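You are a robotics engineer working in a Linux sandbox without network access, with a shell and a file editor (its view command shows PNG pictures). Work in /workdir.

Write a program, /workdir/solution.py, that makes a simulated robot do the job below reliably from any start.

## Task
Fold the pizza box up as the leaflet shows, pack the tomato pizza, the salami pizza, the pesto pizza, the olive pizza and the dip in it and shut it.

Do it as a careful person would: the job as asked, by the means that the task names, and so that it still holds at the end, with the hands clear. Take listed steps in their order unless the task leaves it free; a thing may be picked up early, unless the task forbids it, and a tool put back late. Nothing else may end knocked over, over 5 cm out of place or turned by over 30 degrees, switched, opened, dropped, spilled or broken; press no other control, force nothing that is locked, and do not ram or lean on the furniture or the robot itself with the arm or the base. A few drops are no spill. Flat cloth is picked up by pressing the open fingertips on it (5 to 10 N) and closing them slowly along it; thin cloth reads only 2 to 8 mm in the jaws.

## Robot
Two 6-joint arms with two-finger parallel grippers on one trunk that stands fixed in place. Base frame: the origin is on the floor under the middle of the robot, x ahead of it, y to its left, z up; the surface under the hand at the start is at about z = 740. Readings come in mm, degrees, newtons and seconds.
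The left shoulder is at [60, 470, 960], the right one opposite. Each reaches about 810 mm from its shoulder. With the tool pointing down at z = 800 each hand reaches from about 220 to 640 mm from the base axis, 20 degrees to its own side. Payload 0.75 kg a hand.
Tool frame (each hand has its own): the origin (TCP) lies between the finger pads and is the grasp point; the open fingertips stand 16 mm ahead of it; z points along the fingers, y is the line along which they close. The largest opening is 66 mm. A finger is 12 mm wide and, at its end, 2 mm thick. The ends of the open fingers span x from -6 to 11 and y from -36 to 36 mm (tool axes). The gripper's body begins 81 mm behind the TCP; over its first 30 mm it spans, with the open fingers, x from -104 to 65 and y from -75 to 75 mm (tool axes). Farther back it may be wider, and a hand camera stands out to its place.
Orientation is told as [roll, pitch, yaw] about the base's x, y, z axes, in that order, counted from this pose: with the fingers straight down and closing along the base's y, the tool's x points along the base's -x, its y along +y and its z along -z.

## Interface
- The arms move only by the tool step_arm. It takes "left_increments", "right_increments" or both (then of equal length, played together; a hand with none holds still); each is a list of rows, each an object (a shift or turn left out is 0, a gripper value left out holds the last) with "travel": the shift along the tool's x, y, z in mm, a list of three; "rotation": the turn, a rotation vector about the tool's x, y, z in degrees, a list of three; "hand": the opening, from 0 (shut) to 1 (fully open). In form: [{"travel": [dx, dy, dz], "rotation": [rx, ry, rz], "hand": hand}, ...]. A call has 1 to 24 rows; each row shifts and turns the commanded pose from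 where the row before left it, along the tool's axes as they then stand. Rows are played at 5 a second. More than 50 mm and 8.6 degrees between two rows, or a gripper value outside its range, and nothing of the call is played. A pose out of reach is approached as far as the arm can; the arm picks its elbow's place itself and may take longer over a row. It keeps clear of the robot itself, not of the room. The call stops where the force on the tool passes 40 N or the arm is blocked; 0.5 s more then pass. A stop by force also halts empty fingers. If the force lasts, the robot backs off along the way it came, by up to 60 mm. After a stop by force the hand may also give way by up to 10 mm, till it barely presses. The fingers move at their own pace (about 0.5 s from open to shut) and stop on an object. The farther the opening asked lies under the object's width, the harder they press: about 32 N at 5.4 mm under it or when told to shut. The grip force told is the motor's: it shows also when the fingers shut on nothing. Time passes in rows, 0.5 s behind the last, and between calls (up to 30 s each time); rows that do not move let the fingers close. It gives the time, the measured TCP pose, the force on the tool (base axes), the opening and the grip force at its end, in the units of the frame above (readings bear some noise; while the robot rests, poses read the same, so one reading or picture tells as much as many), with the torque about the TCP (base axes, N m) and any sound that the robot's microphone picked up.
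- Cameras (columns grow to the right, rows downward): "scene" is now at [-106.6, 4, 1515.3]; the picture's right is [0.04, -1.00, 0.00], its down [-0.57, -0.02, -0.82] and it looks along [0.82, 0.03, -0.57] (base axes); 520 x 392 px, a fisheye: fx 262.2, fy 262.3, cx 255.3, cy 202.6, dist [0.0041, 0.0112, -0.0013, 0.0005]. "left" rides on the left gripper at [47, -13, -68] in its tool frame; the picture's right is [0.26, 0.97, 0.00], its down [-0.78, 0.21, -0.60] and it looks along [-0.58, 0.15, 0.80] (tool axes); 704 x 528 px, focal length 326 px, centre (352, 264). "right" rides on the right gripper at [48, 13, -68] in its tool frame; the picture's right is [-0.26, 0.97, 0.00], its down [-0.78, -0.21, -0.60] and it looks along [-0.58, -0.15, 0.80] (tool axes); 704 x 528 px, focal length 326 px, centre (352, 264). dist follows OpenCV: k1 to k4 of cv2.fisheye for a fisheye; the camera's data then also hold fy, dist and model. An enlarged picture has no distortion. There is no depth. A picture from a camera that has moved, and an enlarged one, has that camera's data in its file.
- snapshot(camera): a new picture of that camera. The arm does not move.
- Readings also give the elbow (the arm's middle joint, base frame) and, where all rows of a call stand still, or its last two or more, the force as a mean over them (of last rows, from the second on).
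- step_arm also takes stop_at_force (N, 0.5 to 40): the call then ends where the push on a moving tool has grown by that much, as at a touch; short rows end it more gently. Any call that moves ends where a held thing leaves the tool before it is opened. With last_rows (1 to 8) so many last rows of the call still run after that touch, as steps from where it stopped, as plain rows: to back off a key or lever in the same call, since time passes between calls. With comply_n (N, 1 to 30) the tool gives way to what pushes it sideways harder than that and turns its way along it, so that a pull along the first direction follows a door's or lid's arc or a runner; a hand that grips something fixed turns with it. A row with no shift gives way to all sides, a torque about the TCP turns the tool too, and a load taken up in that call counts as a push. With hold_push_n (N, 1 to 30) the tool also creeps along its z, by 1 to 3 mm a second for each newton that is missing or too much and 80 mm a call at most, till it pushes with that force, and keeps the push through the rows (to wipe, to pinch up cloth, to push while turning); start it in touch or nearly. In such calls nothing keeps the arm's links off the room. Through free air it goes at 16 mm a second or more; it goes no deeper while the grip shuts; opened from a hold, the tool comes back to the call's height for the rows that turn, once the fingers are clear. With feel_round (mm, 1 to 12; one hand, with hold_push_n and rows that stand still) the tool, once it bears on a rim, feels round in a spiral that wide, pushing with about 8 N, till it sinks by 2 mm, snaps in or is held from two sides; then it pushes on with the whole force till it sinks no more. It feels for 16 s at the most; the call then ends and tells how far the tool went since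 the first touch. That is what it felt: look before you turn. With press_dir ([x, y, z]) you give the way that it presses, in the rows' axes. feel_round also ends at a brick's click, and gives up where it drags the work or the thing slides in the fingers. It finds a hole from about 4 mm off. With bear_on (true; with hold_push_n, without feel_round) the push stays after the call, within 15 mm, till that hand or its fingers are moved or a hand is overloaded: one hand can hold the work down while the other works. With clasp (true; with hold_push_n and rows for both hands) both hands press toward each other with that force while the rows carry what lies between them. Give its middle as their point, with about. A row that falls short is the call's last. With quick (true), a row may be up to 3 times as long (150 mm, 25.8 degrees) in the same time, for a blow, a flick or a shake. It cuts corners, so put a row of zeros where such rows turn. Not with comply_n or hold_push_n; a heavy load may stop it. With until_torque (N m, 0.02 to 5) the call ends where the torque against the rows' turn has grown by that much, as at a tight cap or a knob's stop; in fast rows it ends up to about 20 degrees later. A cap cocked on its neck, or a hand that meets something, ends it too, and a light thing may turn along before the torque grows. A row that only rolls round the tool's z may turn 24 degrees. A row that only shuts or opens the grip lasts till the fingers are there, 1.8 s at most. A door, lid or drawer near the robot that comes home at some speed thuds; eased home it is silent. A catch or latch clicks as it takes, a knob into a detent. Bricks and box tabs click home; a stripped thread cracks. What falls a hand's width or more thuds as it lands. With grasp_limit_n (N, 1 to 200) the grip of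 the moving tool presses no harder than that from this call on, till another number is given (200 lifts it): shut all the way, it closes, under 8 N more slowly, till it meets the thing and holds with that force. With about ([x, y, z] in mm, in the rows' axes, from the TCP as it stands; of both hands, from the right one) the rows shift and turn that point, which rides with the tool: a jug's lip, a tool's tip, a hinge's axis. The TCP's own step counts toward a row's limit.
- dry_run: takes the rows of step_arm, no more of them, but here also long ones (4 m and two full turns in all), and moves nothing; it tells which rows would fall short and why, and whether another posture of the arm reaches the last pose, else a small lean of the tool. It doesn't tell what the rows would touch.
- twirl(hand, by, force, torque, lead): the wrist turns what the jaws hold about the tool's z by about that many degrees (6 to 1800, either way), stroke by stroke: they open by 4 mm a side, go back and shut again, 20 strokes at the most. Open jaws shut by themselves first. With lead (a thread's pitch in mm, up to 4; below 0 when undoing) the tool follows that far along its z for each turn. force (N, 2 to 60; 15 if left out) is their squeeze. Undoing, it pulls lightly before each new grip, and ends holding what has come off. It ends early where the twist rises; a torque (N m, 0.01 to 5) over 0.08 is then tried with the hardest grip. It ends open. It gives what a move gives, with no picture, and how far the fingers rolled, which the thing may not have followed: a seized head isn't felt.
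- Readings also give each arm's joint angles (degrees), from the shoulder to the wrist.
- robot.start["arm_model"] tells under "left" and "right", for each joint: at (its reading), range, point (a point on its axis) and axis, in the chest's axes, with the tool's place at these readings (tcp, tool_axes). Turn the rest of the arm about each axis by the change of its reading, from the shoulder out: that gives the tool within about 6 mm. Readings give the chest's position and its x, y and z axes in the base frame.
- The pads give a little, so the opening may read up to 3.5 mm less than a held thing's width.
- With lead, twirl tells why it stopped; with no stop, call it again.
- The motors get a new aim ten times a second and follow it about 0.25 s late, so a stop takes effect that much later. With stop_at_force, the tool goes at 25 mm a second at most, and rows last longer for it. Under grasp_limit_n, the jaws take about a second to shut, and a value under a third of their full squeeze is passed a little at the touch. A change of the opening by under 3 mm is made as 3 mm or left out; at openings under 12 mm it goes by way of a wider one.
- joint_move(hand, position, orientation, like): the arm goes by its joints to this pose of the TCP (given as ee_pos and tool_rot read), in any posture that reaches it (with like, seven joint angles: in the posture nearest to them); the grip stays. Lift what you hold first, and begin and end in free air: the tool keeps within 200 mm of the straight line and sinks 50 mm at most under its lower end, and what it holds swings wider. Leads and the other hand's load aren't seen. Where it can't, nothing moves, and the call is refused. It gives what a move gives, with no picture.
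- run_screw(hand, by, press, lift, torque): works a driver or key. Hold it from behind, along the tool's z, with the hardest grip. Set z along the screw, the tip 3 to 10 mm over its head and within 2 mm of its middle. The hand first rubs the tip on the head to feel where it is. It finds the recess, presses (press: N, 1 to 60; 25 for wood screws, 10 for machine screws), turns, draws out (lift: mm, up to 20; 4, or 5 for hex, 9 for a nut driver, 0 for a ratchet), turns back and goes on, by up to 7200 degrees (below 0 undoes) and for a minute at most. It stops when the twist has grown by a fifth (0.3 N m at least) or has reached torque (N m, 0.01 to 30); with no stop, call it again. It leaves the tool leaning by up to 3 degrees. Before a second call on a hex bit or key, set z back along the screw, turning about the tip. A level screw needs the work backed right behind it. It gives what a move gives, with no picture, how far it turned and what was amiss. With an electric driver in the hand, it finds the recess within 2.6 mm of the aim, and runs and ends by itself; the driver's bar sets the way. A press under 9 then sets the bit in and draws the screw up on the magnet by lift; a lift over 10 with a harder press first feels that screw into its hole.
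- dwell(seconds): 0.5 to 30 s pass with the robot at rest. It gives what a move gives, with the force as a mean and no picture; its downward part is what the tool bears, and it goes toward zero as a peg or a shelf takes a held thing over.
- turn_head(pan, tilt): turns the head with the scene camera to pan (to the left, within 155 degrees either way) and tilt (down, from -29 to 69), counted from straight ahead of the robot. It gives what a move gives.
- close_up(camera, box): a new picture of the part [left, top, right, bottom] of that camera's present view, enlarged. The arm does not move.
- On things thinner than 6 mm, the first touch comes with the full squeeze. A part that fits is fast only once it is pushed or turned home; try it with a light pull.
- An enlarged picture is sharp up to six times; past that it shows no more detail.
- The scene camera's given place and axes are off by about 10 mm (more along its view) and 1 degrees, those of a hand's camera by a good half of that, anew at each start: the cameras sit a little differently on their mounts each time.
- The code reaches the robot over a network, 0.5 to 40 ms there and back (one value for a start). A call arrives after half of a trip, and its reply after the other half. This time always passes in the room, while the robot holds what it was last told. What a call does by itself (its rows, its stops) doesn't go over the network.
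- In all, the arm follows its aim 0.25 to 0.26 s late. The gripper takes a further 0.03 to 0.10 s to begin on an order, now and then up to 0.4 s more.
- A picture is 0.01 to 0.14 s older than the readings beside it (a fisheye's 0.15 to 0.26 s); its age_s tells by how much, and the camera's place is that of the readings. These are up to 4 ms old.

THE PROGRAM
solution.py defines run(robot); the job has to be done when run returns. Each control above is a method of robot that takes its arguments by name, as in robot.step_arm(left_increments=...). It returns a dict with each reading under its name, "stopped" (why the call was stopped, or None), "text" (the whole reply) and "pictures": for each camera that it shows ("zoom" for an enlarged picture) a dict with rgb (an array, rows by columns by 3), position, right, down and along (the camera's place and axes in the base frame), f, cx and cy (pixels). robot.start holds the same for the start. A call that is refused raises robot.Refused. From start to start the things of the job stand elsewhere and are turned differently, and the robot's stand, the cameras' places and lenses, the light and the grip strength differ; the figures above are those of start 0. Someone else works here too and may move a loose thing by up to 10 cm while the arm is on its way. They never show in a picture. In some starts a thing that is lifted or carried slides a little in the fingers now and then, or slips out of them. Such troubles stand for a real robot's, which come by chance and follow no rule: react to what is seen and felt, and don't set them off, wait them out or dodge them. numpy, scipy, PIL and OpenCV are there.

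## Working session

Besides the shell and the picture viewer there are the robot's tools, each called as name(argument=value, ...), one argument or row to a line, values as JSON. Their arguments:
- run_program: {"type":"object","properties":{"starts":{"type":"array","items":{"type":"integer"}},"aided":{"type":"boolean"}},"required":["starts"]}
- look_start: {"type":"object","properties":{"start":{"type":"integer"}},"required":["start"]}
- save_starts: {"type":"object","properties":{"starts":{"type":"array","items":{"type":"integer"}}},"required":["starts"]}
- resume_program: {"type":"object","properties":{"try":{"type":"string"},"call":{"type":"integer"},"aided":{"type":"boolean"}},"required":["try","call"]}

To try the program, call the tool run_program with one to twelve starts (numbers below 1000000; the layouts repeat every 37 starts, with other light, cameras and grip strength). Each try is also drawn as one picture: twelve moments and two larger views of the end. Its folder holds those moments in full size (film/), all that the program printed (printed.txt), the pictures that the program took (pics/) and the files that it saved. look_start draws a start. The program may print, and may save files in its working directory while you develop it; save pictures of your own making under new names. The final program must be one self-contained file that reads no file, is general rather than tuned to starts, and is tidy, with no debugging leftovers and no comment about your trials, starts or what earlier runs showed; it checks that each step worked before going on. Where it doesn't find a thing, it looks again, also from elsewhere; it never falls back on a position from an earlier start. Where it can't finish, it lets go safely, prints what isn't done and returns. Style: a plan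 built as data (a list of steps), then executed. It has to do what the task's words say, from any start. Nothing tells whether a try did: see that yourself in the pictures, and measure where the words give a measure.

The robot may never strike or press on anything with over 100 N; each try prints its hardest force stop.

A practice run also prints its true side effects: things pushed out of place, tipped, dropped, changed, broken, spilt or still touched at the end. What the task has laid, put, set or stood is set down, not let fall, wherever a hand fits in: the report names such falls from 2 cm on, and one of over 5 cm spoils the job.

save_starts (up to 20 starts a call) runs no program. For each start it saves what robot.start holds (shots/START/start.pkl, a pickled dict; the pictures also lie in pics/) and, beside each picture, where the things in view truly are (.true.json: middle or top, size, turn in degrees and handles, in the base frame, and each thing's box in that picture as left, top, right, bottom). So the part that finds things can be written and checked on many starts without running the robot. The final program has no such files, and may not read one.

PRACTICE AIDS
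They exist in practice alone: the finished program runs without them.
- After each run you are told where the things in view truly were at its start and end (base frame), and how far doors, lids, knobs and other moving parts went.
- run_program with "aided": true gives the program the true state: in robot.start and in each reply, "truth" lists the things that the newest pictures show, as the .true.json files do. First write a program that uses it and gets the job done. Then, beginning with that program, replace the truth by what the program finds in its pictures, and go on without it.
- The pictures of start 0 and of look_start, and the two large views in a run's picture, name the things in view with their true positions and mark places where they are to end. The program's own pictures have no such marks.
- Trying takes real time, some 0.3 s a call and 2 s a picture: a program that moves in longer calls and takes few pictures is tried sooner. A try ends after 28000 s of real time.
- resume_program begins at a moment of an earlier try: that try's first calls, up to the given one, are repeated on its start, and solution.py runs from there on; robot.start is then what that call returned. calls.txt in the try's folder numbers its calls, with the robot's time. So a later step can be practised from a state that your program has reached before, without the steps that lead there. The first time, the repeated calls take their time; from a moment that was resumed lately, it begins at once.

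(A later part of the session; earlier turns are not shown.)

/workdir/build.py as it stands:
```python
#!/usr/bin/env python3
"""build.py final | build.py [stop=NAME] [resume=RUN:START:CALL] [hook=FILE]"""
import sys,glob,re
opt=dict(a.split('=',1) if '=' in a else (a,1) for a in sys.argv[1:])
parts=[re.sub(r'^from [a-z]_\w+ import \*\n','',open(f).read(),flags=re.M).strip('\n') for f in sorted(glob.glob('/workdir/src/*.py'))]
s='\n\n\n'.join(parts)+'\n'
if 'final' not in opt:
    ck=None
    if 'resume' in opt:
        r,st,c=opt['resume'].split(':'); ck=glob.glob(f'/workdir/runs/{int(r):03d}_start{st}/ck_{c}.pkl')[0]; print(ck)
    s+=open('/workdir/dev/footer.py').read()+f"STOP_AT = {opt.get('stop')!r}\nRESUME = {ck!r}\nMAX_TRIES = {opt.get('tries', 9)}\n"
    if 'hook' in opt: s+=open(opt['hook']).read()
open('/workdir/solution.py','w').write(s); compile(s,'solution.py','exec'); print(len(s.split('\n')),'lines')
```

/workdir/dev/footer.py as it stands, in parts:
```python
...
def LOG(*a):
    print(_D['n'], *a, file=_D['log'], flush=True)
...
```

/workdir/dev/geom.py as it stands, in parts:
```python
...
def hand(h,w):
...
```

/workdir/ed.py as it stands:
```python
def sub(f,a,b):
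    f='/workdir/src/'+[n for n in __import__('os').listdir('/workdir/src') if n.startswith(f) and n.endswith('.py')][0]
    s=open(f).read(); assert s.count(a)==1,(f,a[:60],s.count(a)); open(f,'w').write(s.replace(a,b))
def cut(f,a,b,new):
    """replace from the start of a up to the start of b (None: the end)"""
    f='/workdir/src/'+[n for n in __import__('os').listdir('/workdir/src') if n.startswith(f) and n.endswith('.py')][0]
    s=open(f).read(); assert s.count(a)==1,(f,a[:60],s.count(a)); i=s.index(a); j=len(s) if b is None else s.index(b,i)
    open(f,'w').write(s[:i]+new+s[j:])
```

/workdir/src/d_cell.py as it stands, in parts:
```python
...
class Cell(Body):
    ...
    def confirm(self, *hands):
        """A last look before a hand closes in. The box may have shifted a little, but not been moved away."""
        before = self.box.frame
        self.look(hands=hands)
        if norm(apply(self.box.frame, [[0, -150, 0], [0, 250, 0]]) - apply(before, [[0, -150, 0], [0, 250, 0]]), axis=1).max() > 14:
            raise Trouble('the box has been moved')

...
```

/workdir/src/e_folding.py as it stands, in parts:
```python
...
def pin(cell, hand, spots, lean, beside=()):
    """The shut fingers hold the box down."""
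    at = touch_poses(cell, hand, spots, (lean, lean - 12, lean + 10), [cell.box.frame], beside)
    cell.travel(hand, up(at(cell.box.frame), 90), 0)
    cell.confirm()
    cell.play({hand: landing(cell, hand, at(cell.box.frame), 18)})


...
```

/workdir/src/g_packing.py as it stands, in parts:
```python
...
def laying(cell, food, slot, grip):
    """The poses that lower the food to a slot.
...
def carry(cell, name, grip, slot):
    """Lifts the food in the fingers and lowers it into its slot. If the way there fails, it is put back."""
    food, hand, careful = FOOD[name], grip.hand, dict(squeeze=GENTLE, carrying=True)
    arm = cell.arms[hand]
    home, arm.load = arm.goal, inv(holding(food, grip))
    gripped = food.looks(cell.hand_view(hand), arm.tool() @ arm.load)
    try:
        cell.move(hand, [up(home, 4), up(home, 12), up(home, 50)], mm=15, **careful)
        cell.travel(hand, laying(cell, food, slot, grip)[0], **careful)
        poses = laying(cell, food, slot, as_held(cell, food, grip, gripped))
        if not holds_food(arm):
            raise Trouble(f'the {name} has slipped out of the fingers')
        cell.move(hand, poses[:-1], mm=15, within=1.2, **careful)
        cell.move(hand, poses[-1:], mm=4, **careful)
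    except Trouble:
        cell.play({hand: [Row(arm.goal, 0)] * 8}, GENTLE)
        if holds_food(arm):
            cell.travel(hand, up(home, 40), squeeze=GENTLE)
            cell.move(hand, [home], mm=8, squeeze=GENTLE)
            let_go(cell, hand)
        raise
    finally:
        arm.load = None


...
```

```bash
cd /workdir; cat > e12.py <<'EOF'
from ed import *
sub('g','''        poses = laying(cell, food, slot, as_held(''','''        cell.confirm()
        poses = laying(cell, food, slot, as_held(''')
EOF
python3 e12.py; cat >> dev/footer.py <<'EOF'
_as_held = as_held
def as_held(cell, food, grip, gripped):
    g = _as_held(cell, food, grip, gripped); LOG('HELD', grip.hand[0], f'face{grip.face} lean{grip.lean} dx{g.x - grip.x:.1f} dz{g.z - grip.z:.1f}', 'unseen' if g is grip else ''); return g
EOF
tail -8 dev/footer.py; ./build.py
```

```text
    except Trouble as trouble: print(f'{to_do[0].name}: {trouble}')
    except Exception: print(_tb.format_exc()[-900:])
    LOG('END', _state(True))
    import resource; print('MB', resource.getrusage(0).ru_maxrss // 1024, 'calls', _D['n'], 'first not done:', to_do[0].name if to_do else None)
def HOOK(cell): pass
_as_held = as_held
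def as_held(cell, food, grip, gripped):
    g = _as_held(cell, food, grip, gripped); LOG('HELD', grip.hand[0], f'face{grip.face} lean{grip.lean} dx{g.x - grip.x:.1f} dz{g.z - grip.z:.1f}', 'unseen' if g is grip else ''); return g
2355 lines
```

run_program(
  starts=[37,38,76,77,79,81,84,86,88,93],
  aided=true,
)

```text
start 37: the program ran to its end; ended at 1854 s after 1120 calls; force stops 0; side effects: none; picture: runs/114_start37/film.png
truly, at the start (base frame, mm): pizza box middle [361.0, -110.0, 741.0], turned -4.0 degrees; tomato pizza middle [612.0, 162.0, 759.0], turned -91.0 degrees; pizza box inside top [361.0, -108.0, 743.0], turned -4.0 degrees; salami pizza middle [606.0, 64.0, 759.0], turned -96.0 degrees; pesto pizza middle [599.0, -33.0, 759.0], turned -92.0 degrees; olive pizza middle [592.0, -131.0, 759.0], turned -97.0 degrees; dip middle [586.0, -222.0, 763.0], turned -94.0 degrees; pizza box front wall middle [352.0, -226.0, 741.0], turned to -0.0 degrees (shut 90.0, open 0.0); pizza box wall top middle [350.0, -254.0, 741.0], turned to -0.0 degrees (shut 90.0, open 0.0); pizza box inner wall middle [348.0, -282.0, 741.0], turned to 0.0 degrees (shut 90.0, open 0.0); pizza box right front ear middle [464.0, -235.0, 741.0], turned to -0.0 degrees (shut 90.0, open 0.0); pizza box left front ear middle [241.0, -218.0, 741.0], turned to -0.0 degrees (shut 90.0, open 0.0); pizza box right side middle [473.0, -118.0, 741.0], turned to 0.0 degrees (shut 90.0, open 0.0); pizza box left side middle [250.0, -101.0, 741.0], turned to 0.0 degrees (shut 90.0, open 0.0); battery barrel middle [348.0, -447.0, 783.0], turned -90.0 degrees; microphone handle middle [468.0, -457.0, 792.0], turned -90.0 degrees
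truly, at the end (base frame, mm): pizza box middle [338.0, -32.0, 741.0], turned 4.0 degrees; battery barrel middle [348.0, -447.0, 783.0], turned -90.0 degrees; pizza box wall top middle [344.0, -120.0, 792.0], turned to 86.1 degrees (shut 90.0, open 0.0); microphone handle middle [468.0, -457.0, 792.0], turned -90.0 degrees; pizza box front wall middle [344.0, -123.0, 767.0], turned to 89.4 degrees (shut 90.0, open 0.0); pizza box left front ear middle [287.0, -124.0, 767.0], turned to 89.6 degrees (shut 90.0, open 0.0); cell holder middle [348.0, -487.0, 753.0], turned -90.0 degrees; pizza box inner wall middle [344.0, -116.0, 767.0], turned to 93.0 degrees (shut 90.0, open 0.0); pizza box lid flap middle [343.0, -112.0, 764.0], turned to 85.2 degrees (shut 90.0, open 0.0); pizza box lid middle [337.0, -25.0, 788.0], turned to 94.6 degrees (shut 90.0, open 0.0); pizza box left side middle [252.0, -37.0, 767.0], turned to 90.0 degrees (shut 90.0, open 0.0); pizza box left lid wing middle [257.0, -33.0, 769.0], turned to 92.8 degrees (shut 90.0, open 0.0); pizza box right side middle [424.0, -26.0, 767.0], turned to 91.1 degrees (shut 90.0, open 0.0); pizza box right lid wing middle [417.0, -22.0, 769.0], turned to 96.2 degrees (shut 90.0, open 0.0); six-sided ring middle [498.0, -542.0, 744.0], turned -90.0 degrees; pizza box back wall middle [332.0, 61.0, 767.0], turned to 87.6 degrees (shut 90.0, open 0.0)
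truly, parts that move: pizza box front wall turns from 90 (shut) to 0 (open) degrees: -0 at the start, -0.1 to 90.5 on the way, 89.4 at the end; pizza box wall top turns from 90 (shut) to 0 (open) degrees: -0 at the start, -0.1 to 96.7 on the way, 86.1 at the end; pizza box inner wall turns from 90 (shut) to 0 (open) degrees: 0 at the start, 0 to 107.8 on the way, 93 at the end; pizza box right front ear turns from 90 (shut) to 0 (open) degrees: -0 at the start, -35.7 to 151.6 on the way, 89.6 at the end; pizza box left front ear turns from 90 (shut) to 0 (open) degrees: -0 at the start, -27.8 to 151.9 on the way, 89.6 at the end; pizza box right side turns from 90 (shut) to 0 (open) degrees: 0 at the start, 0 to 150.5 on the way, 91.1 at the end; pizza box left side turns from 90 (shut) to 0 (open) degrees: 0 at the start, 0 to 148.1 on the way, 90 at the end; pizza box lid flap turns from 90 (shut) to 0 (open) degrees: 0 at the start, 0 to 101.5 on the way, 85.2 at the end
MB 190 calls 1120 first not done: None

start 38: the program ran to its end; ended at 1911 s after 1119 calls; force stops 0; side effects: none; picture: runs/114_start38/film.png
truly, at the start (base frame, mm): pizza box middle [339.0, -141.0, 741.0], turned 2.0 degrees; tomato pizza middle [591.0, 44.0, 759.0], turned -86.0 degrees; pizza box inside top [339.0, -139.0, 743.0], turned 2.0 degrees; salami pizza middle [594.0, -53.0, 759.0], turned -91.0 degrees; pesto pizza middle [596.0, -151.0, 759.0], turned -87.0 degrees; olive pizza middle [599.0, -249.0, 759.0], turned -92.0 degrees; dip middle [601.0, -340.0, 763.0], turned -89.0 degrees; pizza box lid middle [331.0, 87.0, 741.0], turned to 0.0 degrees (shut 90.0, open 0.0); pizza box right lid wing middle [433.0, 94.0, 741.0], turned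 to 0.0 degrees (shut 90.0, open 0.0); pizza box back wall middle [335.0, -24.0, 741.0], turned to -0.0 degrees (shut 90.0, open 0.0); pizza box left lid wing middle [230.0, 87.0, 741.0], turned to 0.0 degrees (shut 90.0, open 0.0); pizza box lid flap middle [328.0, 194.0, 741.0], turned to 0.0 degrees (shut 90.0, open 0.0); pizza box right back ear middle [446.0, -21.0, 741.0], turned to 0.0 degrees (shut 90.0, open 0.0); pizza box front wall middle [343.0, -258.0, 741.0], turned to -0.0 degrees (shut 90.0, open 0.0); pizza box wall top middle [344.0, -286.0, 741.0], turned to -0.0 degrees (shut 90.0, open 0.0); pizza box inner wall middle [345.0, -314.0, 741.0], turned to 0.0 degrees (shut 90.0, open 0.0)
truly, at the end (base frame, mm): pizza box middle [345.0, -31.0, 741.0], turned 2.0 degrees; pizza box wall top middle [348.0, -120.0, 792.0], turned to 80.9 degrees (shut 90.0, open 0.0); pizza box front wall middle [349.0, -123.0, 767.0], turned to 89.5 degrees (shut 90.0, open 0.0); pizza box left front ear middle [291.0, -122.0, 767.0], turned to 89.6 degrees (shut 90.0, open 0.0); pizza box inner wall middle [348.0, -116.0, 768.0], turned to 98.2 degrees (shut 90.0, open 0.0); pizza box lid flap middle [348.0, -111.0, 764.0], turned to 85.2 degrees (shut 90.0, open 0.0); battery barrel middle [348.0, -547.0, 783.0], turned -90.0 degrees; microphone handle middle [468.0, -557.0, 792.0], turned -90.0 degrees; pizza box lid middle [345.0, -24.0, 788.0], turned to 94.6 degrees (shut 90.0, open 0.0); cell holder middle [348.0, -587.0, 753.0], turned -90.0 degrees; pizza box left side middle [259.0, -34.0, 767.0], turned to 89.9 degrees (shut 90.0, open 0.0); slim battery middle [348.0, -599.0, 769.0], turned 180.0 degrees; pizza box left lid wing middle [263.0, -30.0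, 769.0], turned to 88.8 degrees (shut 90.0, open 0.0); pizza box right side middle [432.0, -28.0, 767.0], turned to 89.6 degrees (shut 90.0, open 0.0); pizza box right lid wing middle [428.0, -24.0, 769.0], turned to 87.9 degrees (shut 90.0, open 0.0); pizza box back wall middle [342.0, 61.0, 767.0], turned to 87.6 degrees (shut 90.0, open 0.0)
truly, parts that move: pizza box lid turns from 90 (shut) to 0 (open) degrees: 0 at the start, -0.9 to 94.6 on the way, 94.6 at the end; pizza box right lid wing turns from 90 (shut) to 0 (open) degrees: 0 at the start, 0 to 147.1 on the way, 87.9 at the end; pizza box back wall turns from 90 (shut) to 0 (open) degrees: -0 at the start, -0 to 90.5 on the way, 87.6 at the end; pizza box left lid wing turns from 90 (shut) to 0 (open) degrees: 0 at the start, 0 to 158.4 on the way, 88.8 at the end; pizza box lid flap turns from 90 (shut) to 0 (open) degrees: 0 at the start, 0 to 107 on the way, 85.2 at the end; pizza box right back ear turns from 90 (shut) to 0 (open) degrees: 0 at the start, -28.9 to 152.2 on the way, 89.5 at the end; pizza box front wall turns from 90 (shut) to 0 (open) degrees: -0 at the start, -0.1 to 90.5 on the way, 89.5 at the end; pizza box wall top turns from 90 (shut) to 0 (open) degrees: -0 at the start, -0.1 to 81.2 on the way, 80.9 at the end
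pack the pesto pizza: stopped in row 4 (right hand): the held thing left the tool; the commanded pose is now the measured one
pack the olive pizza: stopped in row 6 (right hand): the held thing left the tool; the commanded pose is now the measured one
MB 193 calls 1119 first not done: None

start 76: the program ran to its end; ended at 1727 s after 1025 calls; force stops 0; side effects: none; picture: runs/114_start76/film.png
truly, at the start (base frame, mm): pizza box middle [271.0, 4.0, 741.0], turned 1.0 degrees; tomato pizza middle [528.0, 186.0, 759.0], turned -87.0 degrees; pizza box inside top [271.0, 5.0, 743.0], turned 1.0 degrees; salami pizza middle [528.0, 88.0, 759.0], turned -92.0 degrees; pesto pizza middle [527.0, -10.0, 759.0], turned -88.0 degrees; olive pizza middle [527.0, -108.0, 759.0], turned -93.0 degrees; dip middle [527.0, -199.0, 763.0], turned -90.0 degrees; pizza box right back ear middle [380.0, 122.0, 741.0], turned to 0.0 degrees (shut 90.0, open 0.0); pizza box back wall middle [268.0, 120.0, 741.0], turned to -0.0 degrees (shut 90.0, open 0.0); pizza box wall top middle [273.0, -141.0, 741.0], turned to -0.0 degrees (shut 90.0, open 0.0); pizza box front wall middle [273.0, -113.0, 741.0], turned to -0.0 degrees (shut 90.0, open 0.0); pizza box right front ear middle [384.0, -112.0, 741.0], turned to -0.0 degrees (shut 90.0, open 0.0); pizza box inner wall middle [274.0, -169.0, 741.0], turned to 0.0 degrees (shut 90.0, open 0.0); pizza box right lid wing middle [368.0, 237.0, 741.0], turned to 0.0 degrees (shut 90.0, open 0.0); pizza box lid middle [266.0, 232.0, 741.0], turned to 0.0 degrees (shut 90.0, open 0.0); pizza box right side middle [382.0, 6.0, 741.0], turned to 0.0 degrees (shut 90.0, open 0.0)
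truly, at the end (base frame, mm): pizza box middle [341.0, -32.0, 741.0], turned 3.0 degrees; battery barrel middle [298.0, -397.0, 783.0], turned -90.0 degrees; microphone handle middle [418.0, -407.0, 792.0], turned -90.0 degrees; slim battery middle [298.0, -449.0, 769.0], turned 180.0 degrees; cell holder middle [298.0, -437.0, 753.0], turned -90.0 degrees; pizza box wall top middle [346.0, -121.0, 792.0], turned to 83.8 degrees (shut 90.0, open 0.0); slim battery middle [298.0, -489.0, 769.0], turned 180.0 degrees; pizza box front wall middle [346.0, -124.0, 767.0], turned to 89.5 degrees (shut 90.0, open 0.0); pizza box left front ear middle [289.0, -124.0, 767.0], turned to 89.6 degrees (shut 90.0, open 0.0); pizza box inner wall middle [346.0, -117.0, 768.0], turned to 95.3 degrees (shut 90.0, open 0.0); pizza box lid flap middle [346.0, -112.0, 764.0], turned to 85.2 degrees (shut 90.0, open 0.0); six-sided ring middle [448.0, -492.0, 744.0], turned -90.0 degrees; pizza box lid middle [341.0, -25.0, 788.0], turned to 94.5 degrees (shut 90.0, open 0.0); pizza box left side middle [255.0, -37.0, 767.0], turned to 90.0 degrees (shut 90.0, open 0.0); pizza box left lid wing middle [260.0, -32.0, 769.0], turned to 91.6 degrees (shut 90.0, open 0.0); pizza box right side middle [428.0, -27.0, 767.0], turned to 89.6 degrees (shut 90.0, open 0.0)
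truly, parts that move: pizza box right back ear turns from 90 (shut) to 0 (open) degrees: 0 at the start, -35.3 to 151.9 on the way, 89.5 at the end; pizza box back wall turns from 90 (shut) to 0 (open) degrees: -0 at the start, -0 to 90.5 on the way, 87.6 at the end; pizza box wall top turns from 90 (shut) to 0 (open) degrees: -0 at the start, -0.1 to 85.4 on the way, 83.8 at the end; pizza box front wall turns from 90 (shut) to 0 (open) degrees: -0 at the start, -0.1 to 90.5 on the way, 89.5 at the end; pizza box right front ear turns from 90 (shut) to 0 (open) degrees: -0 at the start, -34.8 to 152.4 on the way, 89.6 at the end; pizza box inner wall turns from 90 (shut) to 0 (open) degrees: 0 at the start, 0 to 128.3 on the way, 95.3 at the end; pizza box right lid wing turns from 90 (shut) to 0 (open) degrees: 0 at the start, 0 to 160 on the way, 94.7 at the end; pizza box lid turns from 90 (shut) to 0 (open) degrees: 0 at the start, -1.2 to 94.6 on the way, 94.5 at the end
MB 186 calls 1025 first not done: None

start 77: the program ran to its end; ended at 1547 s after 919 calls; force stops 0; side effects: none; picture: runs/114_start77/film.png
truly, at the start (base frame, mm): pizza box middle [300.0, 58.0, 741.0], turned -5.0 degrees; tomato pizza middle [552.0, 160.0, 759.0], turned -92.0 degrees; pizza box inside top [300.0, 59.0, 743.0], turned -5.0 degrees; salami pizza middle [544.0, 63.0, 759.0], turned -97.0 degrees; pesto pizza middle [535.0, -35.0, 759.0], turned -93.0 degrees; olive pizza middle [527.0, -132.0, 759.0], turned -98.0 degrees; dip middle [519.0, -223.0, 763.0], turned -95.0 degrees; pizza box inner wall middle [286.0, -115.0, 741.0], turned to 0.0 degrees (shut 90.0, open 0.0); pizza box wall top middle [288.0, -87.0, 741.0], turned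 to -0.0 degrees (shut 90.0, open 0.0); pizza box front wall middle [291.0, -59.0, 741.0], turned to -0.0 degrees (shut 90.0, open 0.0); pizza box right front ear middle [402.0, -68.0, 741.0], turned to -0.0 degrees (shut 90.0, open 0.0); pizza box back wall middle [310.0, 174.0, 741.0], turned to -0.0 degrees (shut 90.0, open 0.0); pizza box right back ear middle [421.0, 164.0, 741.0], turned to 0.0 degrees (shut 90.0, open 0.0); pizza box right side middle [411.0, 49.0, 741.0], turned to 0.0 degrees (shut 90.0, open 0.0); pizza box lid middle [319.0, 285.0, 741.0], turned to 0.0 degrees (shut 90.0, open 0.0); pizza box right lid wing middle [420.0, 280.0, 741.0], turned to 0.0 degrees (shut 90.0, open 0.0)
truly, at the end (base frame, mm): pizza box middle [341.0, -34.0, 741.0], turned 4.0 degrees; battery barrel middle [298.0, -397.0, 783.0], turned -90.0 degrees; microphone handle middle [418.0, -407.0, 792.0], turned -90.0 degrees; cell holder middle [298.0, -437.0, 753.0], turned -90.0 degrees; pizza box wall top middle [346.0, -122.0, 792.0], turned to 84.1 degrees (shut 90.0, open 0.0); pizza box front wall middle [347.0, -125.0, 767.0], turned to 89.5 degrees (shut 90.0, open 0.0); pizza box left front ear middle [289.0, -125.0, 767.0], turned to 89.6 degrees (shut 90.0, open 0.0); pizza box inner wall middle [346.0, -118.0, 768.0], turned to 95.0 degrees (shut 90.0, open 0.0); pizza box lid flap middle [346.0, -114.0, 764.0], turned to 85.2 degrees (shut 90.0, open 0.0); six-sided ring middle [448.0, -492.0, 744.0], turned -90.0 degrees; pizza box lid middle [340.0, -26.0, 788.0], turned to 94.5 degrees (shut 90.0, open 0.0); pizza box left side middle [254.0, -39.0, 767.0], turned to 89.6 degrees (shut 90.0, open 0.0); pizza box left lid wing middle [259.0,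 -34.0, 769.0], turned to 92.3 degrees (shut 90.0, open 0.0); pizza box right side middle [427.0, -28.0, 767.0], turned to 89.8 degrees (shut 90.0, open 0.0); pizza box right lid wing middle [423.0, -24.0, 769.0], turned to 87.9 degrees (shut 90.0, open 0.0); microphone dock middle [378.0, -607.0, 755.0], turned -90.0 degrees
truly, parts that move: pizza box inner wall turns from 90 (shut) to 0 (open) degrees: 0 at the start, 0 to 125.2 on the way, 95 at the end; pizza box wall top turns from 90 (shut) to 0 (open) degrees: -0 at the start, -0.1 to 85.7 on the way, 84.1 at the end; pizza box front wall turns from 90 (shut) to 0 (open) degrees: -0 at the start, -0.1 to 90.6 on the way, 89.5 at the end; pizza box right front ear turns from 90 (shut) to 0 (open) degrees: -0 at the start, -31.3 to 152.1 on the way, 89.6 at the end; pizza box back wall turns from 90 (shut) to 0 (open) degrees: -0 at the start, -0 to 90.5 on the way, 87.6 at the end; pizza box right back ear turns from 90 (shut) to 0 (open) degrees: 0 at the start, -31.9 to 152.3 on the way, 89.4 at the end; pizza box right side turns from 90 (shut) to 0 (open) degrees: 0 at the start, 0 to 149.3 on the way, 89.8 at the end; pizza box lid turns from 90 (shut) to 0 (open) degrees: 0 at the start, -1 to 94.6 on the way, 94.5 at the end
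MB 195 calls 919 first not done: None

start 79: the program ran to its end; ended at 1768 s after 1072 calls; force stops 1, the hardest at 40 N; side effects: none; picture: runs/114_start79/film.png
truly, at the start (base frame, mm): pizza box middle [291.0, -103.0, 741.0], turned -3.0 degrees; tomato pizza middle [563.0, 164.0, 759.0], turned -88.0 degrees; pizza box inside top [291.0, -102.0, 743.0], turned -3.0 degrees; salami pizza middle [560.0, 66.0, 759.0], turned -93.0 degrees; pesto pizza middle [558.0, -32.0, 759.0], turned -89.0 degrees; olive pizza middle [556.0, -130.0, 759.0], turned -94.0 degrees; dip middle [553.0, -221.0, 763.0], turned -91.0 degrees; pizza box lid middle [304.0, 124.0, 741.0], turned to 0.0 degrees (shut 90.0, open 0.0); pizza box right lid wing middle [405.0, 122.0, 741.0], turned to 0.0 degrees (shut 90.0, open 0.0); pizza box back wall middle [298.0, 13.0, 741.0], turned to -0.0 degrees (shut 90.0, open 0.0); pizza box right back ear middle [409.0, 6.0, 741.0], turned to 0.0 degrees (shut 90.0, open 0.0); pizza box left lid wing middle [203.0, 133.0, 741.0], turned to 0.0 degrees (shut 90.0, open 0.0); pizza box lid flap middle [310.0, 231.0, 741.0], turned to 0.0 degrees (shut 90.0, open 0.0); pizza box right side middle [403.0, -110.0, 741.0], turned to 0.0 degrees (shut 90.0, open 0.0); pizza box front wall middle [284.0, -220.0, 741.0], turned to -0.0 degrees (shut 90.0, open 0.0); pizza box wall top middle [283.0, -248.0, 741.0], turned to -0.0 degrees (shut 90.0, open 0.0)
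truly, at the end (base frame, mm): pizza box middle [340.0, -37.0, 741.0], turned 3.0 degrees; pizza box wall top middle [345.0, -125.0, 792.0], turned to 85.6 degrees (shut 90.0, open 0.0); battery barrel middle [298.0, -497.0, 783.0], turned -90.0 degrees; pizza box front wall middle [345.0, -129.0, 767.0], turned to 89.4 degrees (shut 90.0, open 0.0); microphone handle middle [418.0, -507.0, 792.0], turned -90.0 degrees; pizza box left front ear middle [287.0, -128.0, 767.0], turned to 89.6 degrees (shut 90.0, open 0.0); pizza box inner wall middle [344.0, -121.0, 767.0], turned to 93.6 degrees (shut 90.0, open 0.0); pizza box lid flap middle [344.0, -117.0, 764.0], turned to 85.2 degrees (shut 90.0, open 0.0); cell holder middle [298.0, -537.0, 753.0], turned -90.0 degrees; pizza box lid middle [339.0, -30.0, 788.0], turned to 94.6 degrees (shut 90.0, open 0.0); slim battery middle [298.0, -589.0, 769.0], turned 180.0 degrees; pizza box left side middle [253.0, -42.0, 767.0], turned to 89.6 degrees (shut 90.0, open 0.0); pizza box left lid wing middle [258.0, -37.0, 769.0], turned to 91.9 degrees (shut 90.0, open 0.0); pizza box right side middle [426.0, -32.0, 767.0], turned to 90.0 degrees (shut 90.0, open 0.0); pizza box right lid wing middle [421.0, -28.0, 769.0], turned to 92.2 degrees (shut 90.0, open 0.0); six-sided ring middle [448.0, -592.0, 744.0], turned -90.0 degrees
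truly, parts that move: pizza box lid turns from 90 (shut) to 0 (open) degrees: 0 at the start, -1.1 to 94.6 on the way, 94.6 at the end; pizza box right lid wing turns from 90 (shut) to 0 (open) degrees: 0 at the start, 0 to 155.5 on the way, 92.2 at the end; pizza box back wall turns from 90 (shut) to 0 (open) degrees: -0 at the start, -0.5 to 90.5 on the way, 87.6 at the end; pizza box right back ear turns from 90 (shut) to 0 (open) degrees: 0 at the start, -33.8 to 151.3 on the way, 89.5 at the end; pizza box left lid wing turns from 90 (shut) to 0 (open) degrees: 0 at the start, -0.3 to 155.3 on the way, 91.9 at the end; pizza box lid flap turns from 90 (shut) to 0 (open) degrees: 0 at the start, 0 to 98.4 on the way, 85.2 at the end; pizza box right side turns from 90 (shut) to 0 (open) degrees: 0 at the start, 0 to 149.8 on the way, 90 at the end; pizza box front wall turns from 90 (shut) to 0 (open) degrees: -0 at the start, -0.9 to 90.5 on the way, 89.4 at the end
raise the far side: stopped in row 4 (right hand): the force on the tool passed its limit at 40 N (the readings are from after the stop); the commanded pose is now the measured one
MB 195 calls 1072 first not done: None

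start 81: the program ran to its end; ended at 1642 s after 993 calls; force stops 0; side effects: none; picture: runs/114_start81/film.png
truly, at the start (base frame, mm): pizza box middle [296.0, -101.0, 741.0], turned 14.0 degrees; tomato pizza middle [525.0, 266.0, 759.0], turned -84.0 degrees; pizza box inside top [296.0, -100.0, 743.0], turned 14.0 degrees; salami pizza middle [530.0, 168.0, 759.0], turned -89.0 degrees; pesto pizza middle [535.0, 70.0, 759.0], turned -85.0 degrees; olive pizza middle [540.0, -28.0, 759.0], turned -90.0 degrees; dip middle [544.0, -118.0, 763.0], turned -87.0 degrees; pizza box right lid wing middle [339.0, 148.0, 741.0], turned to 0.0 degrees (shut 90.0, open 0.0); pizza box lid middle [241.0, 120.0, 741.0], turned to 0.0 degrees (shut 90.0, open 0.0); pizza box right back ear middle [376.0, 38.0, 741.0], turned to 0.0 degrees (shut 90.0, open 0.0); pizza box lid flap middle [215.0, 224.0, 741.0], turned to 0.0 degrees (shut 90.0, open 0.0); serving board middle [542.0, 77.0, 745.0], turned -87.0 degrees; pizza box back wall middle [268.0, 12.0, 741.0], turned to -0.0 degrees (shut 90.0, open 0.0); pizza box left side middle [188.0, -129.0, 741.0], turned to 0.0 degrees (shut 90.0, open 0.0); pizza box front wall middle [325.0, -215.0, 741.0], turned to -0.0 degrees (shut 90.0, open 0.0); pizza box right side middle [405.0, -74.0, 741.0], turned to 0.0 degrees (shut 90.0, open 0.0)
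truly, at the end (base frame, mm): pizza box middle [335.0, -38.0, 741.0], turned 3.0 degrees; battery barrel middle [298.0, -447.0, 783.0], turned -90.0 degrees; microphone handle middle [418.0, -457.0, 792.0], turned -90.0 degrees; pizza box wall top middle [340.0, -127.0, 792.0], turned to 84.9 degrees (shut 90.0, open 0.0); pizza box front wall middle [340.0, -130.0, 767.0], turned to 89.4 degrees (shut 90.0, open 0.0); slim battery middle [298.0, -499.0, 769.0], turned 180.0 degrees; cell holder middle [298.0, -487.0, 753.0], turned -90.0 degrees; pizza box left front ear middle [282.0, -130.0, 767.0], turned to 89.6 degrees (shut 90.0, open 0.0); pizza box inner wall middle [339.0, -123.0, 767.0], turned to 94.3 degrees (shut 90.0, open 0.0); pizza box lid flap middle [339.0, -118.0, 764.0], turned to 85.2 degrees (shut 90.0, open 0.0); slim battery middle [298.0, -539.0, 769.0], turned 180.0 degrees; pizza box lid middle [334.0, -31.0, 788.0], turned to 94.5 degrees (shut 90.0, open 0.0); six-sided ring middle [448.0, -542.0, 744.0], turned -90.0 degrees; pizza box left side middle [248.0, -43.0, 767.0], turned to 89.6 degrees (shut 90.0, open 0.0); pizza box left lid wing middle [252.0, -38.0, 769.0], turned to 89.1 degrees (shut 90.0, open 0.0); pizza box right side middle [421.0, -33.0, 767.0], turned to 89.6 degrees (shut 90.0, open 0.0)
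truly, parts that move: pizza box right lid wing turns from 90 (shut) to 0 (open) degrees: 0 at the start, 0 to 156.8 on the way, 92.8 at the end; pizza box lid turns from 90 (shut) to 0 (open) degrees: 0 at the start, -1 to 94.5 on the way, 94.5 at the end; pizza box right back ear turns from 90 (shut) to 0 (open) degrees: 0 at the start, -33.4 to 152.2 on the way, 89.5 at the end; pizza box lid flap turns from 90 (shut) to 0 (open) degrees: 0 at the start, 0 to 98.2 on the way, 85.2 at the end; pizza box back wall turns from 90 (shut) to 0 (open) degrees: -0 at the start, -0 to 90.5 on the way, 87.6 at the end; pizza box left side turns from 90 (shut) to 0 (open) degrees: 0 at the start, 0 to 152.9 on the way, 89.6 at the end; pizza box front wall turns from 90 (shut) to 0 (open) degrees: -0 at the start, -0.1 to 90.6 on the way, 89.4 at the end; pizza box right side turns from 90 (shut) to 0 (open) degrees: 0 at the start, 0 to 149.7 on the way, 89.6 at the end
MB 188 calls 993 first not done: None

start 84: the program ran to its end; ended at 1600 s after 959 calls; force stops 0; side effects: none; picture: runs/114_start84/film.png
truly, at the start (base frame, mm): pizza box middle [301.0, -15.0, 741.0], turned 29.0 degrees; tomato pizza middle [522.0, 266.0, 759.0], turned -82.0 degrees; pizza box inside top [301.0, -13.0, 743.0], turned 29.0 degrees; salami pizza middle [531.0, 169.0, 759.0], turned -87.0 degrees; pesto pizza middle [539.0, 71.0, 759.0], turned -83.0 degrees; olive pizza middle [547.0, -27.0, 759.0], turned -88.0 degrees; dip middle [555.0, -117.0, 763.0], turned -85.0 degrees; pizza box right back ear middle [343.0, 141.0, 741.0], turned to 0.0 degrees (shut 90.0, open 0.0); pizza box front wall middle [358.0, -117.0, 741.0], turned to -0.0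 degrees (shut 90.0, open 0.0); pizza box wall top middle [372.0, -142.0, 741.0], turned to -0.0 degrees (shut 90.0, open 0.0); pizza box inner wall middle [385.0, -166.0, 741.0], turned to -0.0 degrees (shut 90.0, open 0.0); pizza box left front ear middle [261.0, -172.0, 741.0], turned to -0.0 degrees (shut 90.0, open 0.0); pizza box right front ear middle [456.0, -64.0, 741.0], turned to -0.0 degrees (shut 90.0, open 0.0); pizza box right lid wing middle [278.0, 237.0, 741.0], turned to 0.0 degrees (shut 90.0, open 0.0); pizza box right side middle [399.0, 39.0, 741.0], turned to 0.0 degrees (shut 90.0, open 0.0); pizza box left side middle [204.0, -69.0, 741.0], turned to 0.0 degrees (shut 90.0, open 0.0)
truly, at the end (base frame, mm): pizza box middle [337.0, -34.0, 741.0], turned 2.0 degrees; battery barrel middle [298.0, -397.0, 783.0], turned -90.0 degrees; microphone handle middle [418.0, -407.0, 792.0], turned -90.0 degrees; cell holder middle [298.0, -437.0, 753.0], turned -90.0 degrees; pizza box wall top middle [341.0, -122.0, 792.0], turned to 82.0 degrees (shut 90.0, open 0.0); pizza box front wall middle [341.0, -125.0, 767.0], turned to 89.5 degrees (shut 90.0, open 0.0); pizza box left front ear middle [284.0, -125.0, 767.0], turned to 89.6 degrees (shut 90.0, open 0.0); pizza box inner wall middle [341.0, -118.0, 768.0], turned to 97.1 degrees (shut 90.0, open 0.0); pizza box lid flap middle [341.0, -114.0, 764.0], turned to 85.2 degrees (shut 90.0, open 0.0); six-sided ring middle [448.0, -492.0, 744.0], turned -90.0 degrees; pizza box lid middle [337.0, -27.0, 788.0], turned to 94.6 degrees (shut 90.0, open 0.0); pizza box left side middle [251.0, -37.0, 767.0], turned to 89.9 degrees (shut 90.0, open 0.0); pizza box left lid wing middle [257.0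, -33.0, 769.0], turned to 94.9 degrees (shut 90.0, open 0.0); pizza box right side middle [424.0, -30.0, 767.0], turned to 89.6 degrees (shut 90.0, open 0.0); pizza box right lid wing middle [420.0, -26.0, 769.0], turned to 88.4 degrees (shut 90.0, open 0.0); microphone dock middle [378.0, -607.0, 755.0], turned -90.0 degrees
truly, parts that move: pizza box right back ear turns from 90 (shut) to 0 (open) degrees: 0 at the start, -44.6 to 152.7 on the way, 89.5 at the end; pizza box front wall turns from 90 (shut) to 0 (open) degrees: -0 at the start, -0.1 to 90.5 on the way, 89.5 at the end; pizza box wall top turns from 90 (shut) to 0 (open) degrees: -0 at the start, -0.2 to 83.5 on the way, 82 at the end; pizza box inner wall turns from 90 (shut) to 0 (open) degrees: -0 at the start, -0 to 127.1 on the way, 97.1 at the end; pizza box left front ear turns from 90 (shut) to 0 (open) degrees: -0 at the start, -50.2 to 150.8 on the way, 89.6 at the end; pizza box right front ear turns from 90 (shut) to 0 (open) degrees: -0 at the start, -44.7 to 152.3 on the way, 89.6 at the end; pizza box right lid wing turns from 90 (shut) to 0 (open) degrees: 0 at the start, 0 to 156.6 on the way, 88.4 at the end; pizza box right side turns from 90 (shut) to 0 (open) degrees: 0 at the start, -0.1 to 150.8 on the way, 89.6 at the end
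MB 195 calls 959 first not done: None

start 86: the program ran to its end; ended at 1909 s after 1170 calls; force stops 0; side effects: none; picture: runs/114_start86/film.png
truly, at the start (base frame, mm): pizza box middle [314.0, -49.0, 741.0], turned 16.0 degrees; tomato pizza middle [555.0, -229.0, 759.0], turned 88.0 degrees; pizza box inside top [314.0, -47.0, 743.0], turned 16.0 degrees; salami pizza middle [563.0, -131.0, 759.0], turned 83.0 degrees; pesto pizza middle [571.0, -33.0, 759.0], turned 87.0 degrees; olive pizza middle [579.0, 64.0, 759.0], turned 82.0 degrees; dip middle [586.0, 155.0, 763.0], turned 85.0 degrees; pizza box wall top middle [353.0, -188.0, 741.0], turned to -0.0 degrees (shut 90.0, open 0.0); pizza box front wall middle [345.0, -161.0, 741.0], turned to -0.0 degrees (shut 90.0, open 0.0); pizza box inner wall middle [361.0, -215.0, 741.0], turned to 0.0 degrees (shut 90.0, open 0.0); pizza box right front ear middle [453.0, -132.0, 741.0], turned to -0.0 degrees (shut 90.0, open 0.0); pizza box left front ear middle [238.0, -192.0, 741.0], turned to -0.0 degrees (shut 90.0, open 0.0); pizza box right lid wing middle [350.0, 202.0, 741.0], turned to 0.0 degrees (shut 90.0, open 0.0); pizza box lid middle [253.0, 171.0, 741.0], turned to 0.0 degrees (shut 90.0, open 0.0); pizza box right back ear middle [390.0, 93.0, 741.0], turned to 0.0 degrees (shut 90.0, open 0.0); pizza box back wall middle [283.0, 64.0, 741.0], turned to -0.0 degrees (shut 90.0, open 0.0)
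truly, at the end (base frame, mm): pizza box middle [337.0, -31.0, 741.0], turned 4.0 degrees; tomato pizza middle [296.0, -79.0, 752.0], turned 95.0 degrees; pizza box inside top [336.0, -29.0, 743.0], turned 4.0 degrees; salami pizza middle [385.0, -72.0, 752.0], turned 93.0 degrees; pesto pizza middle [290.0, 13.0, 752.0], turned 93.0 degrees; olive pizza middle [378.0, 27.0, 752.0], turned 94.0 degrees; dip middle [585.0, 102.0, 771.0], turned 65.0 degrees; pizza box lid flap middle [318.0, 250.0, 885.0], turned to 47.5 degrees (shut 90.0, open 0.0); battery barrel middle [298.0, -397.0, 783.0], turned -90.0 degrees; slim battery middle [298.0, -449.0, 769.0], turned 180.0 degrees; slim battery middle [298.0, -489.0, 769.0], turned 180.0 degrees; cell holder middle [298.0, -437.0, 753.0], turned -90.0 degrees; microphone handle middle [418.0, -407.0, 792.0], turned -90.0 degrees; pizza box left lid wing middle [244.0, 161.0, 835.0], turned to 95.8 degrees (shut 90.0, open 0.0); pizza box lid middle [323.0, 174.0, 817.0], turned to -0.7 degrees (shut 90.0, open 0.0); pizza box right lid wing middle [405.0, 172.0, 835.0], turned to 90.1 degrees (shut 90.0, open 0.0)
truly, parts that move: pizza box wall top turns from 90 (shut) to 0 (open) degrees: -0 at the start, -0.1 to 94.5 on the way, 86.3 at the end; pizza box front wall turns from 90 (shut) to 0 (open) degrees: -0 at the start, -0.6 to 90.6 on the way, 89.4 at the end; pizza box inner wall turns from 90 (shut) to 0 (open) degrees: 0 at the start, 0 to 110 on the way, 92.8 at the end; pizza box right front ear turns from 90 (shut) to 0 (open) degrees: -0 at the start, -45.5 to 151 on the way, 89.6 at the end; pizza box left front ear turns from 90 (shut) to 0 (open) degrees: -0 at the start, -59.2 to 151.7 on the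 way, 89.6 at the end; pizza box right lid wing turns from 90 (shut) to 0 (open) degrees: 0 at the start, 0 to 150 on the way, 90.1 at the end; pizza box lid turns from 90 (shut) to 0 (open) degrees: 0 at the start, -1.1 to 0.3 on the way, -0.7 at the end; pizza box right back ear turns from 90 (shut) to 0 (open) degrees: 0 at the start, -45.5 to 152.8 on the way, 87.3 at the end
pack the dip: the dip is not in the fingers
pack the dip: stopped in row 6 (left hand): the held thing left the tool; the commanded pose is now the measured one
pack the dip: stopped in row 5 (left hand): the held thing left the tool; the commanded pose is now the measured one
pack the dip: the dip is not where it was
pack the dip: the dip is not where it was
pack the dip: the dip is not where it was
pack the dip: the dip is not where it was
MB 191 calls 1170 first not done: pack the dip

start 88: the program ran to its end; ended at 1724 s after 1029 calls; force stops 1, the hardest at 40 N; side effects: none; picture: runs/114_start88/film.png
truly, at the start (base frame, mm): pizza box middle [337.0, 64.0, 741.0], turned 6.0 degrees; tomato pizza middle [621.0, 228.0, 759.0], turned -91.0 degrees; pizza box inside top [337.0, 66.0, 743.0], turned 6.0 degrees; salami pizza middle [614.0, 130.0, 759.0], turned -96.0 degrees; pesto pizza middle [607.0, 33.0, 759.0], turned -92.0 degrees; olive pizza middle [601.0, -65.0, 759.0], turned -97.0 degrees; dip middle [595.0, -156.0, 763.0], turned -94.0 degrees; pizza box back wall middle [324.0, 180.0, 741.0], turned to -0.0 degrees (shut 90.0, open 0.0); pizza box right back ear middle [435.0, 192.0, 741.0], turned to 0.0 degrees (shut 90.0, open 0.0); pizza box right side middle [448.0, 77.0, 741.0], turned to 0.0 degrees (shut 90.0, open 0.0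); microphone capsule middle [348.0, -772.0, 763.0], turned 180.0 degrees; pizza box lid middle [311.0, 291.0, 741.0], turned to -0.0 degrees (shut 90.0, open 0.0); pizza box right lid wing middle [412.0, 305.0, 741.0], turned to 0.0 degrees (shut 90.0, open 0.0); microphone dock middle [428.0, -657.0, 755.0], turned -90.0 degrees; pizza box left back ear middle [213.0, 167.0, 741.0], turned to 0.0 degrees (shut 90.0, open 0.0); capsule holder middle [348.0, -772.0, 748.0], turned -90.0 degrees
truly, at the end (base frame, mm): pizza box middle [334.0, -33.0, 741.0], turned 5.0 degrees; battery barrel middle [348.0, -447.0, 783.0], turned -90.0 degrees; pizza box wall top middle [342.0, -121.0, 792.0], turned to 83.3 degrees (shut 90.0, open 0.0); microphone handle middle [468.0, -457.0, 792.0], turned -90.0 degrees; pizza box front wall middle [342.0, -125.0, 767.0], turned to 89.5 degrees (shut 90.0, open 0.0); cell holder middle [348.0, -487.0, 753.0], turned -90.0 degrees; pizza box left front ear middle [285.0, -126.0, 767.0], turned to 89.6 degrees (shut 90.0, open 0.0); pizza box inner wall middle [342.0, -118.0, 768.0], turned to 95.8 degrees (shut 90.0, open 0.0); pizza box lid flap middle [341.0, -113.0, 764.0], turned to 85.2 degrees (shut 90.0, open 0.0); pizza box lid middle [334.0, -26.0, 788.0], turned to 94.6 degrees (shut 90.0, open 0.0); pizza box left side middle [248.0, -41.0, 767.0], turned to 89.6 degrees (shut 90.0, open 0.0); pizza box left lid wing middle [253.0, -36.0, 769.0], turned to 91.2 degrees (shut 90.0, open 0.0); six-sided ring middle [498.0, -542.0, 744.0], turned -90.0 degrees; pizza box right side middle [421.0, -26.0, 767.0], turned to 89.7 degrees (shut 90.0, open 0.0); pizza box right lid wing middle [415.0, -22.0, 769.0], turned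 to 91.8 degrees (shut 90.0, open 0.0); pizza box back wall middle [326.0, 59.0, 767.0], turned to 87.6 degrees (shut 90.0, open 0.0)
truly, parts that move: pizza box back wall turns from 90 (shut) to 0 (open) degrees: -0 at the start, -0 to 90.5 on the way, 87.6 at the end; pizza box right back ear turns from 90 (shut) to 0 (open) degrees: 0 at the start, -52.5 to 151 on the way, 89.4 at the end; pizza box right side turns from 90 (shut) to 0 (open) degrees: 0 at the start, 0 to 153 on the way, 89.7 at the end; pizza box lid turns from 90 (shut) to 0 (open) degrees: -0 at the start, -1.1 to 94.6 on the way, 94.6 at the end; pizza box right lid wing turns from 90 (shut) to 0 (open) degrees: 0 at the start, 0 to 158.7 on the way, 91.8 at the end; pizza box left back ear turns from 90 (shut) to 0 (open) degrees: 0 at the start, -48.2 to 153.1 on the way, 89.5 at the end; pizza box lid flap turns from 90 (shut) to 0 (open) degrees: -0 at the start, -0 to 101.1 on the way, 85.2 at the end; pizza box left lid wing turns from 90 (shut) to 0 (open) degrees: 0 at the start, -0.1 to 152.6 on the way, 91.2 at the end
raise the near side: stopped in row 2 (right hand): the force on the tool passed its limit at 40 N (the readings are from after the stop); the commanded pose is now the measured one
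MB 197 calls 1029 first not done: None

start 93: the program ran to its end; ended at 1605 s after 980 calls; force stops 1, the hardest at 40 N; side effects: none; picture: runs/114_start93/film.png
truly, at the start (base frame, mm): pizza box middle [331.0, -119.0, 741.0], turned 13.0 degrees; tomato pizza middle [536.0, 141.0, 759.0], turned -84.0 degrees; pizza box inside top [331.0, -118.0, 743.0], turned 13.0 degrees; salami pizza middle [541.0, 43.0, 759.0], turned -89.0 degrees; pesto pizza middle [546.0, -55.0, 759.0], turned -85.0 degrees; olive pizza middle [550.0, -153.0, 759.0], turned -90.0 degrees; dip middle [555.0, -244.0, 763.0], turned -87.0 degrees; pizza box inner wall middle [369.0, -288.0, 741.0], turned to 0.0 degrees (shut 90.0, open 0.0); pizza box wall top middle [363.0, -261.0, 741.0], turned to -0.0 degrees (shut 90.0, open 0.0); pizza box right front ear middle [466.0, -210.0, 741.0], turned to -0.0 degrees (shut 90.0, open 0.0); pizza box front wall middle [357.0, -233.0, 741.0], turned to -0.0 degrees (shut 90.0, open 0.0); microphone handle middle [418.0, -507.0, 792.0], turned -90.0 degrees; pizza box left front ear middle [248.0, -258.0, 741.0], turned to -0.0 degrees (shut 90.0, open 0.0); pizza box right side middle [440.0, -95.0, 741.0], turned to 0.0 degrees (shut 90.0, open 0.0); pizza box lid middle [282.0, 104.0, 741.0], turned to 0.0 degrees (shut 90.0, open 0.0); battery barrel middle [298.0, -497.0, 783.0], turned -90.0 degrees
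truly, at the end (base frame, mm): pizza box middle [344.0, -35.0, 741.0], turned 2.0 degrees; pizza box wall top middle [348.0, -124.0, 792.0], turned to 81.7 degrees (shut 90.0, open 0.0); battery barrel middle [298.0, -497.0, 783.0], turned -90.0 degrees; pizza box front wall middle [348.0, -127.0, 767.0], turned to 89.5 degrees (shut 90.0, open 0.0); pizza box left front ear middle [290.0, -126.0, 767.0], turned to 89.6 degrees (shut 90.0, open 0.0); pizza box inner wall middle [347.0, -120.0, 768.0], turned to 97.4 degrees (shut 90.0, open 0.0); microphone handle middle [418.0, -507.0, 792.0], turned -90.0 degrees; pizza box lid flap middle [347.0, -115.0, 764.0], turned to 85.2 degrees (shut 90.0, open 0.0); cell holder middle [298.0, -537.0, 753.0], turned -90.0 degrees; slim battery middle [298.0, -549.0, 769.0], turned 180.0 degrees; pizza box lid middle [344.0, -28.0, 788.0], turned to 94.6 degrees (shut 90.0, open 0.0); slim battery middle [298.0, -589.0, 769.0], turned 180.0 degrees; pizza box left side middle [257.0, -39.0, 767.0], turned to 89.6 degrees (shut 90.0, open 0.0); pizza box left lid wing middle [262.0, -34.0, 769.0], turned to 89.6 degrees (shut 90.0, open 0.0); pizza box right side middle [431.0, -32.0, 767.0], turned to 89.6 degrees (shut 90.0, open 0.0); pizza box right lid wing middle [425.0, -28.0, 769.0], turned to 92.9 degrees (shut 90.0, open 0.0)
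truly, parts that move: pizza box inner wall turns from 90 (shut) to 0 (open) degrees: 0 at the start, 0 to 128.2 on the way, 97.4 at the end; pizza box wall top turns from 90 (shut) to 0 (open) degrees: -0 at the start, -0.1 to 83.1 on the way, 81.7 at the end; pizza box right front ear turns from 90 (shut) to 0 (open) degrees: -0 at the start, -50 to 151.4 on the way, 89.6 at the end; pizza box front wall turns from 90 (shut) to 0 (open) degrees: -0 at the start, -0.1 to 90.5 on the way, 89.5 at the end; pizza box left front ear turns from 90 (shut) to 0 (open) degrees: -0 at the start, -57.3 to 151.6 on the way, 89.6 at the end; pizza box right side turns from 90 (shut) to 0 (open) degrees: 0 at the start, 0 to 152.3 on the way, 89.6 at the end; pizza box lid turns from 90 (shut) to 0 (open) degrees: 0 at the start, -1.1 to 94.6 on the way, 94.6 at the end; pizza box lid flap turns from 90 (shut) to 0 (open) degrees: 0 at the start, 0 to 100.7 on the way, 85.2 at the end
raise the far side: stopped in row 3 (right hand): the force on the tool passed its limit at 40 N (the readings are from after the stop); the commanded pose is now the measured one
MB 188 calls 980 first not done: None
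```

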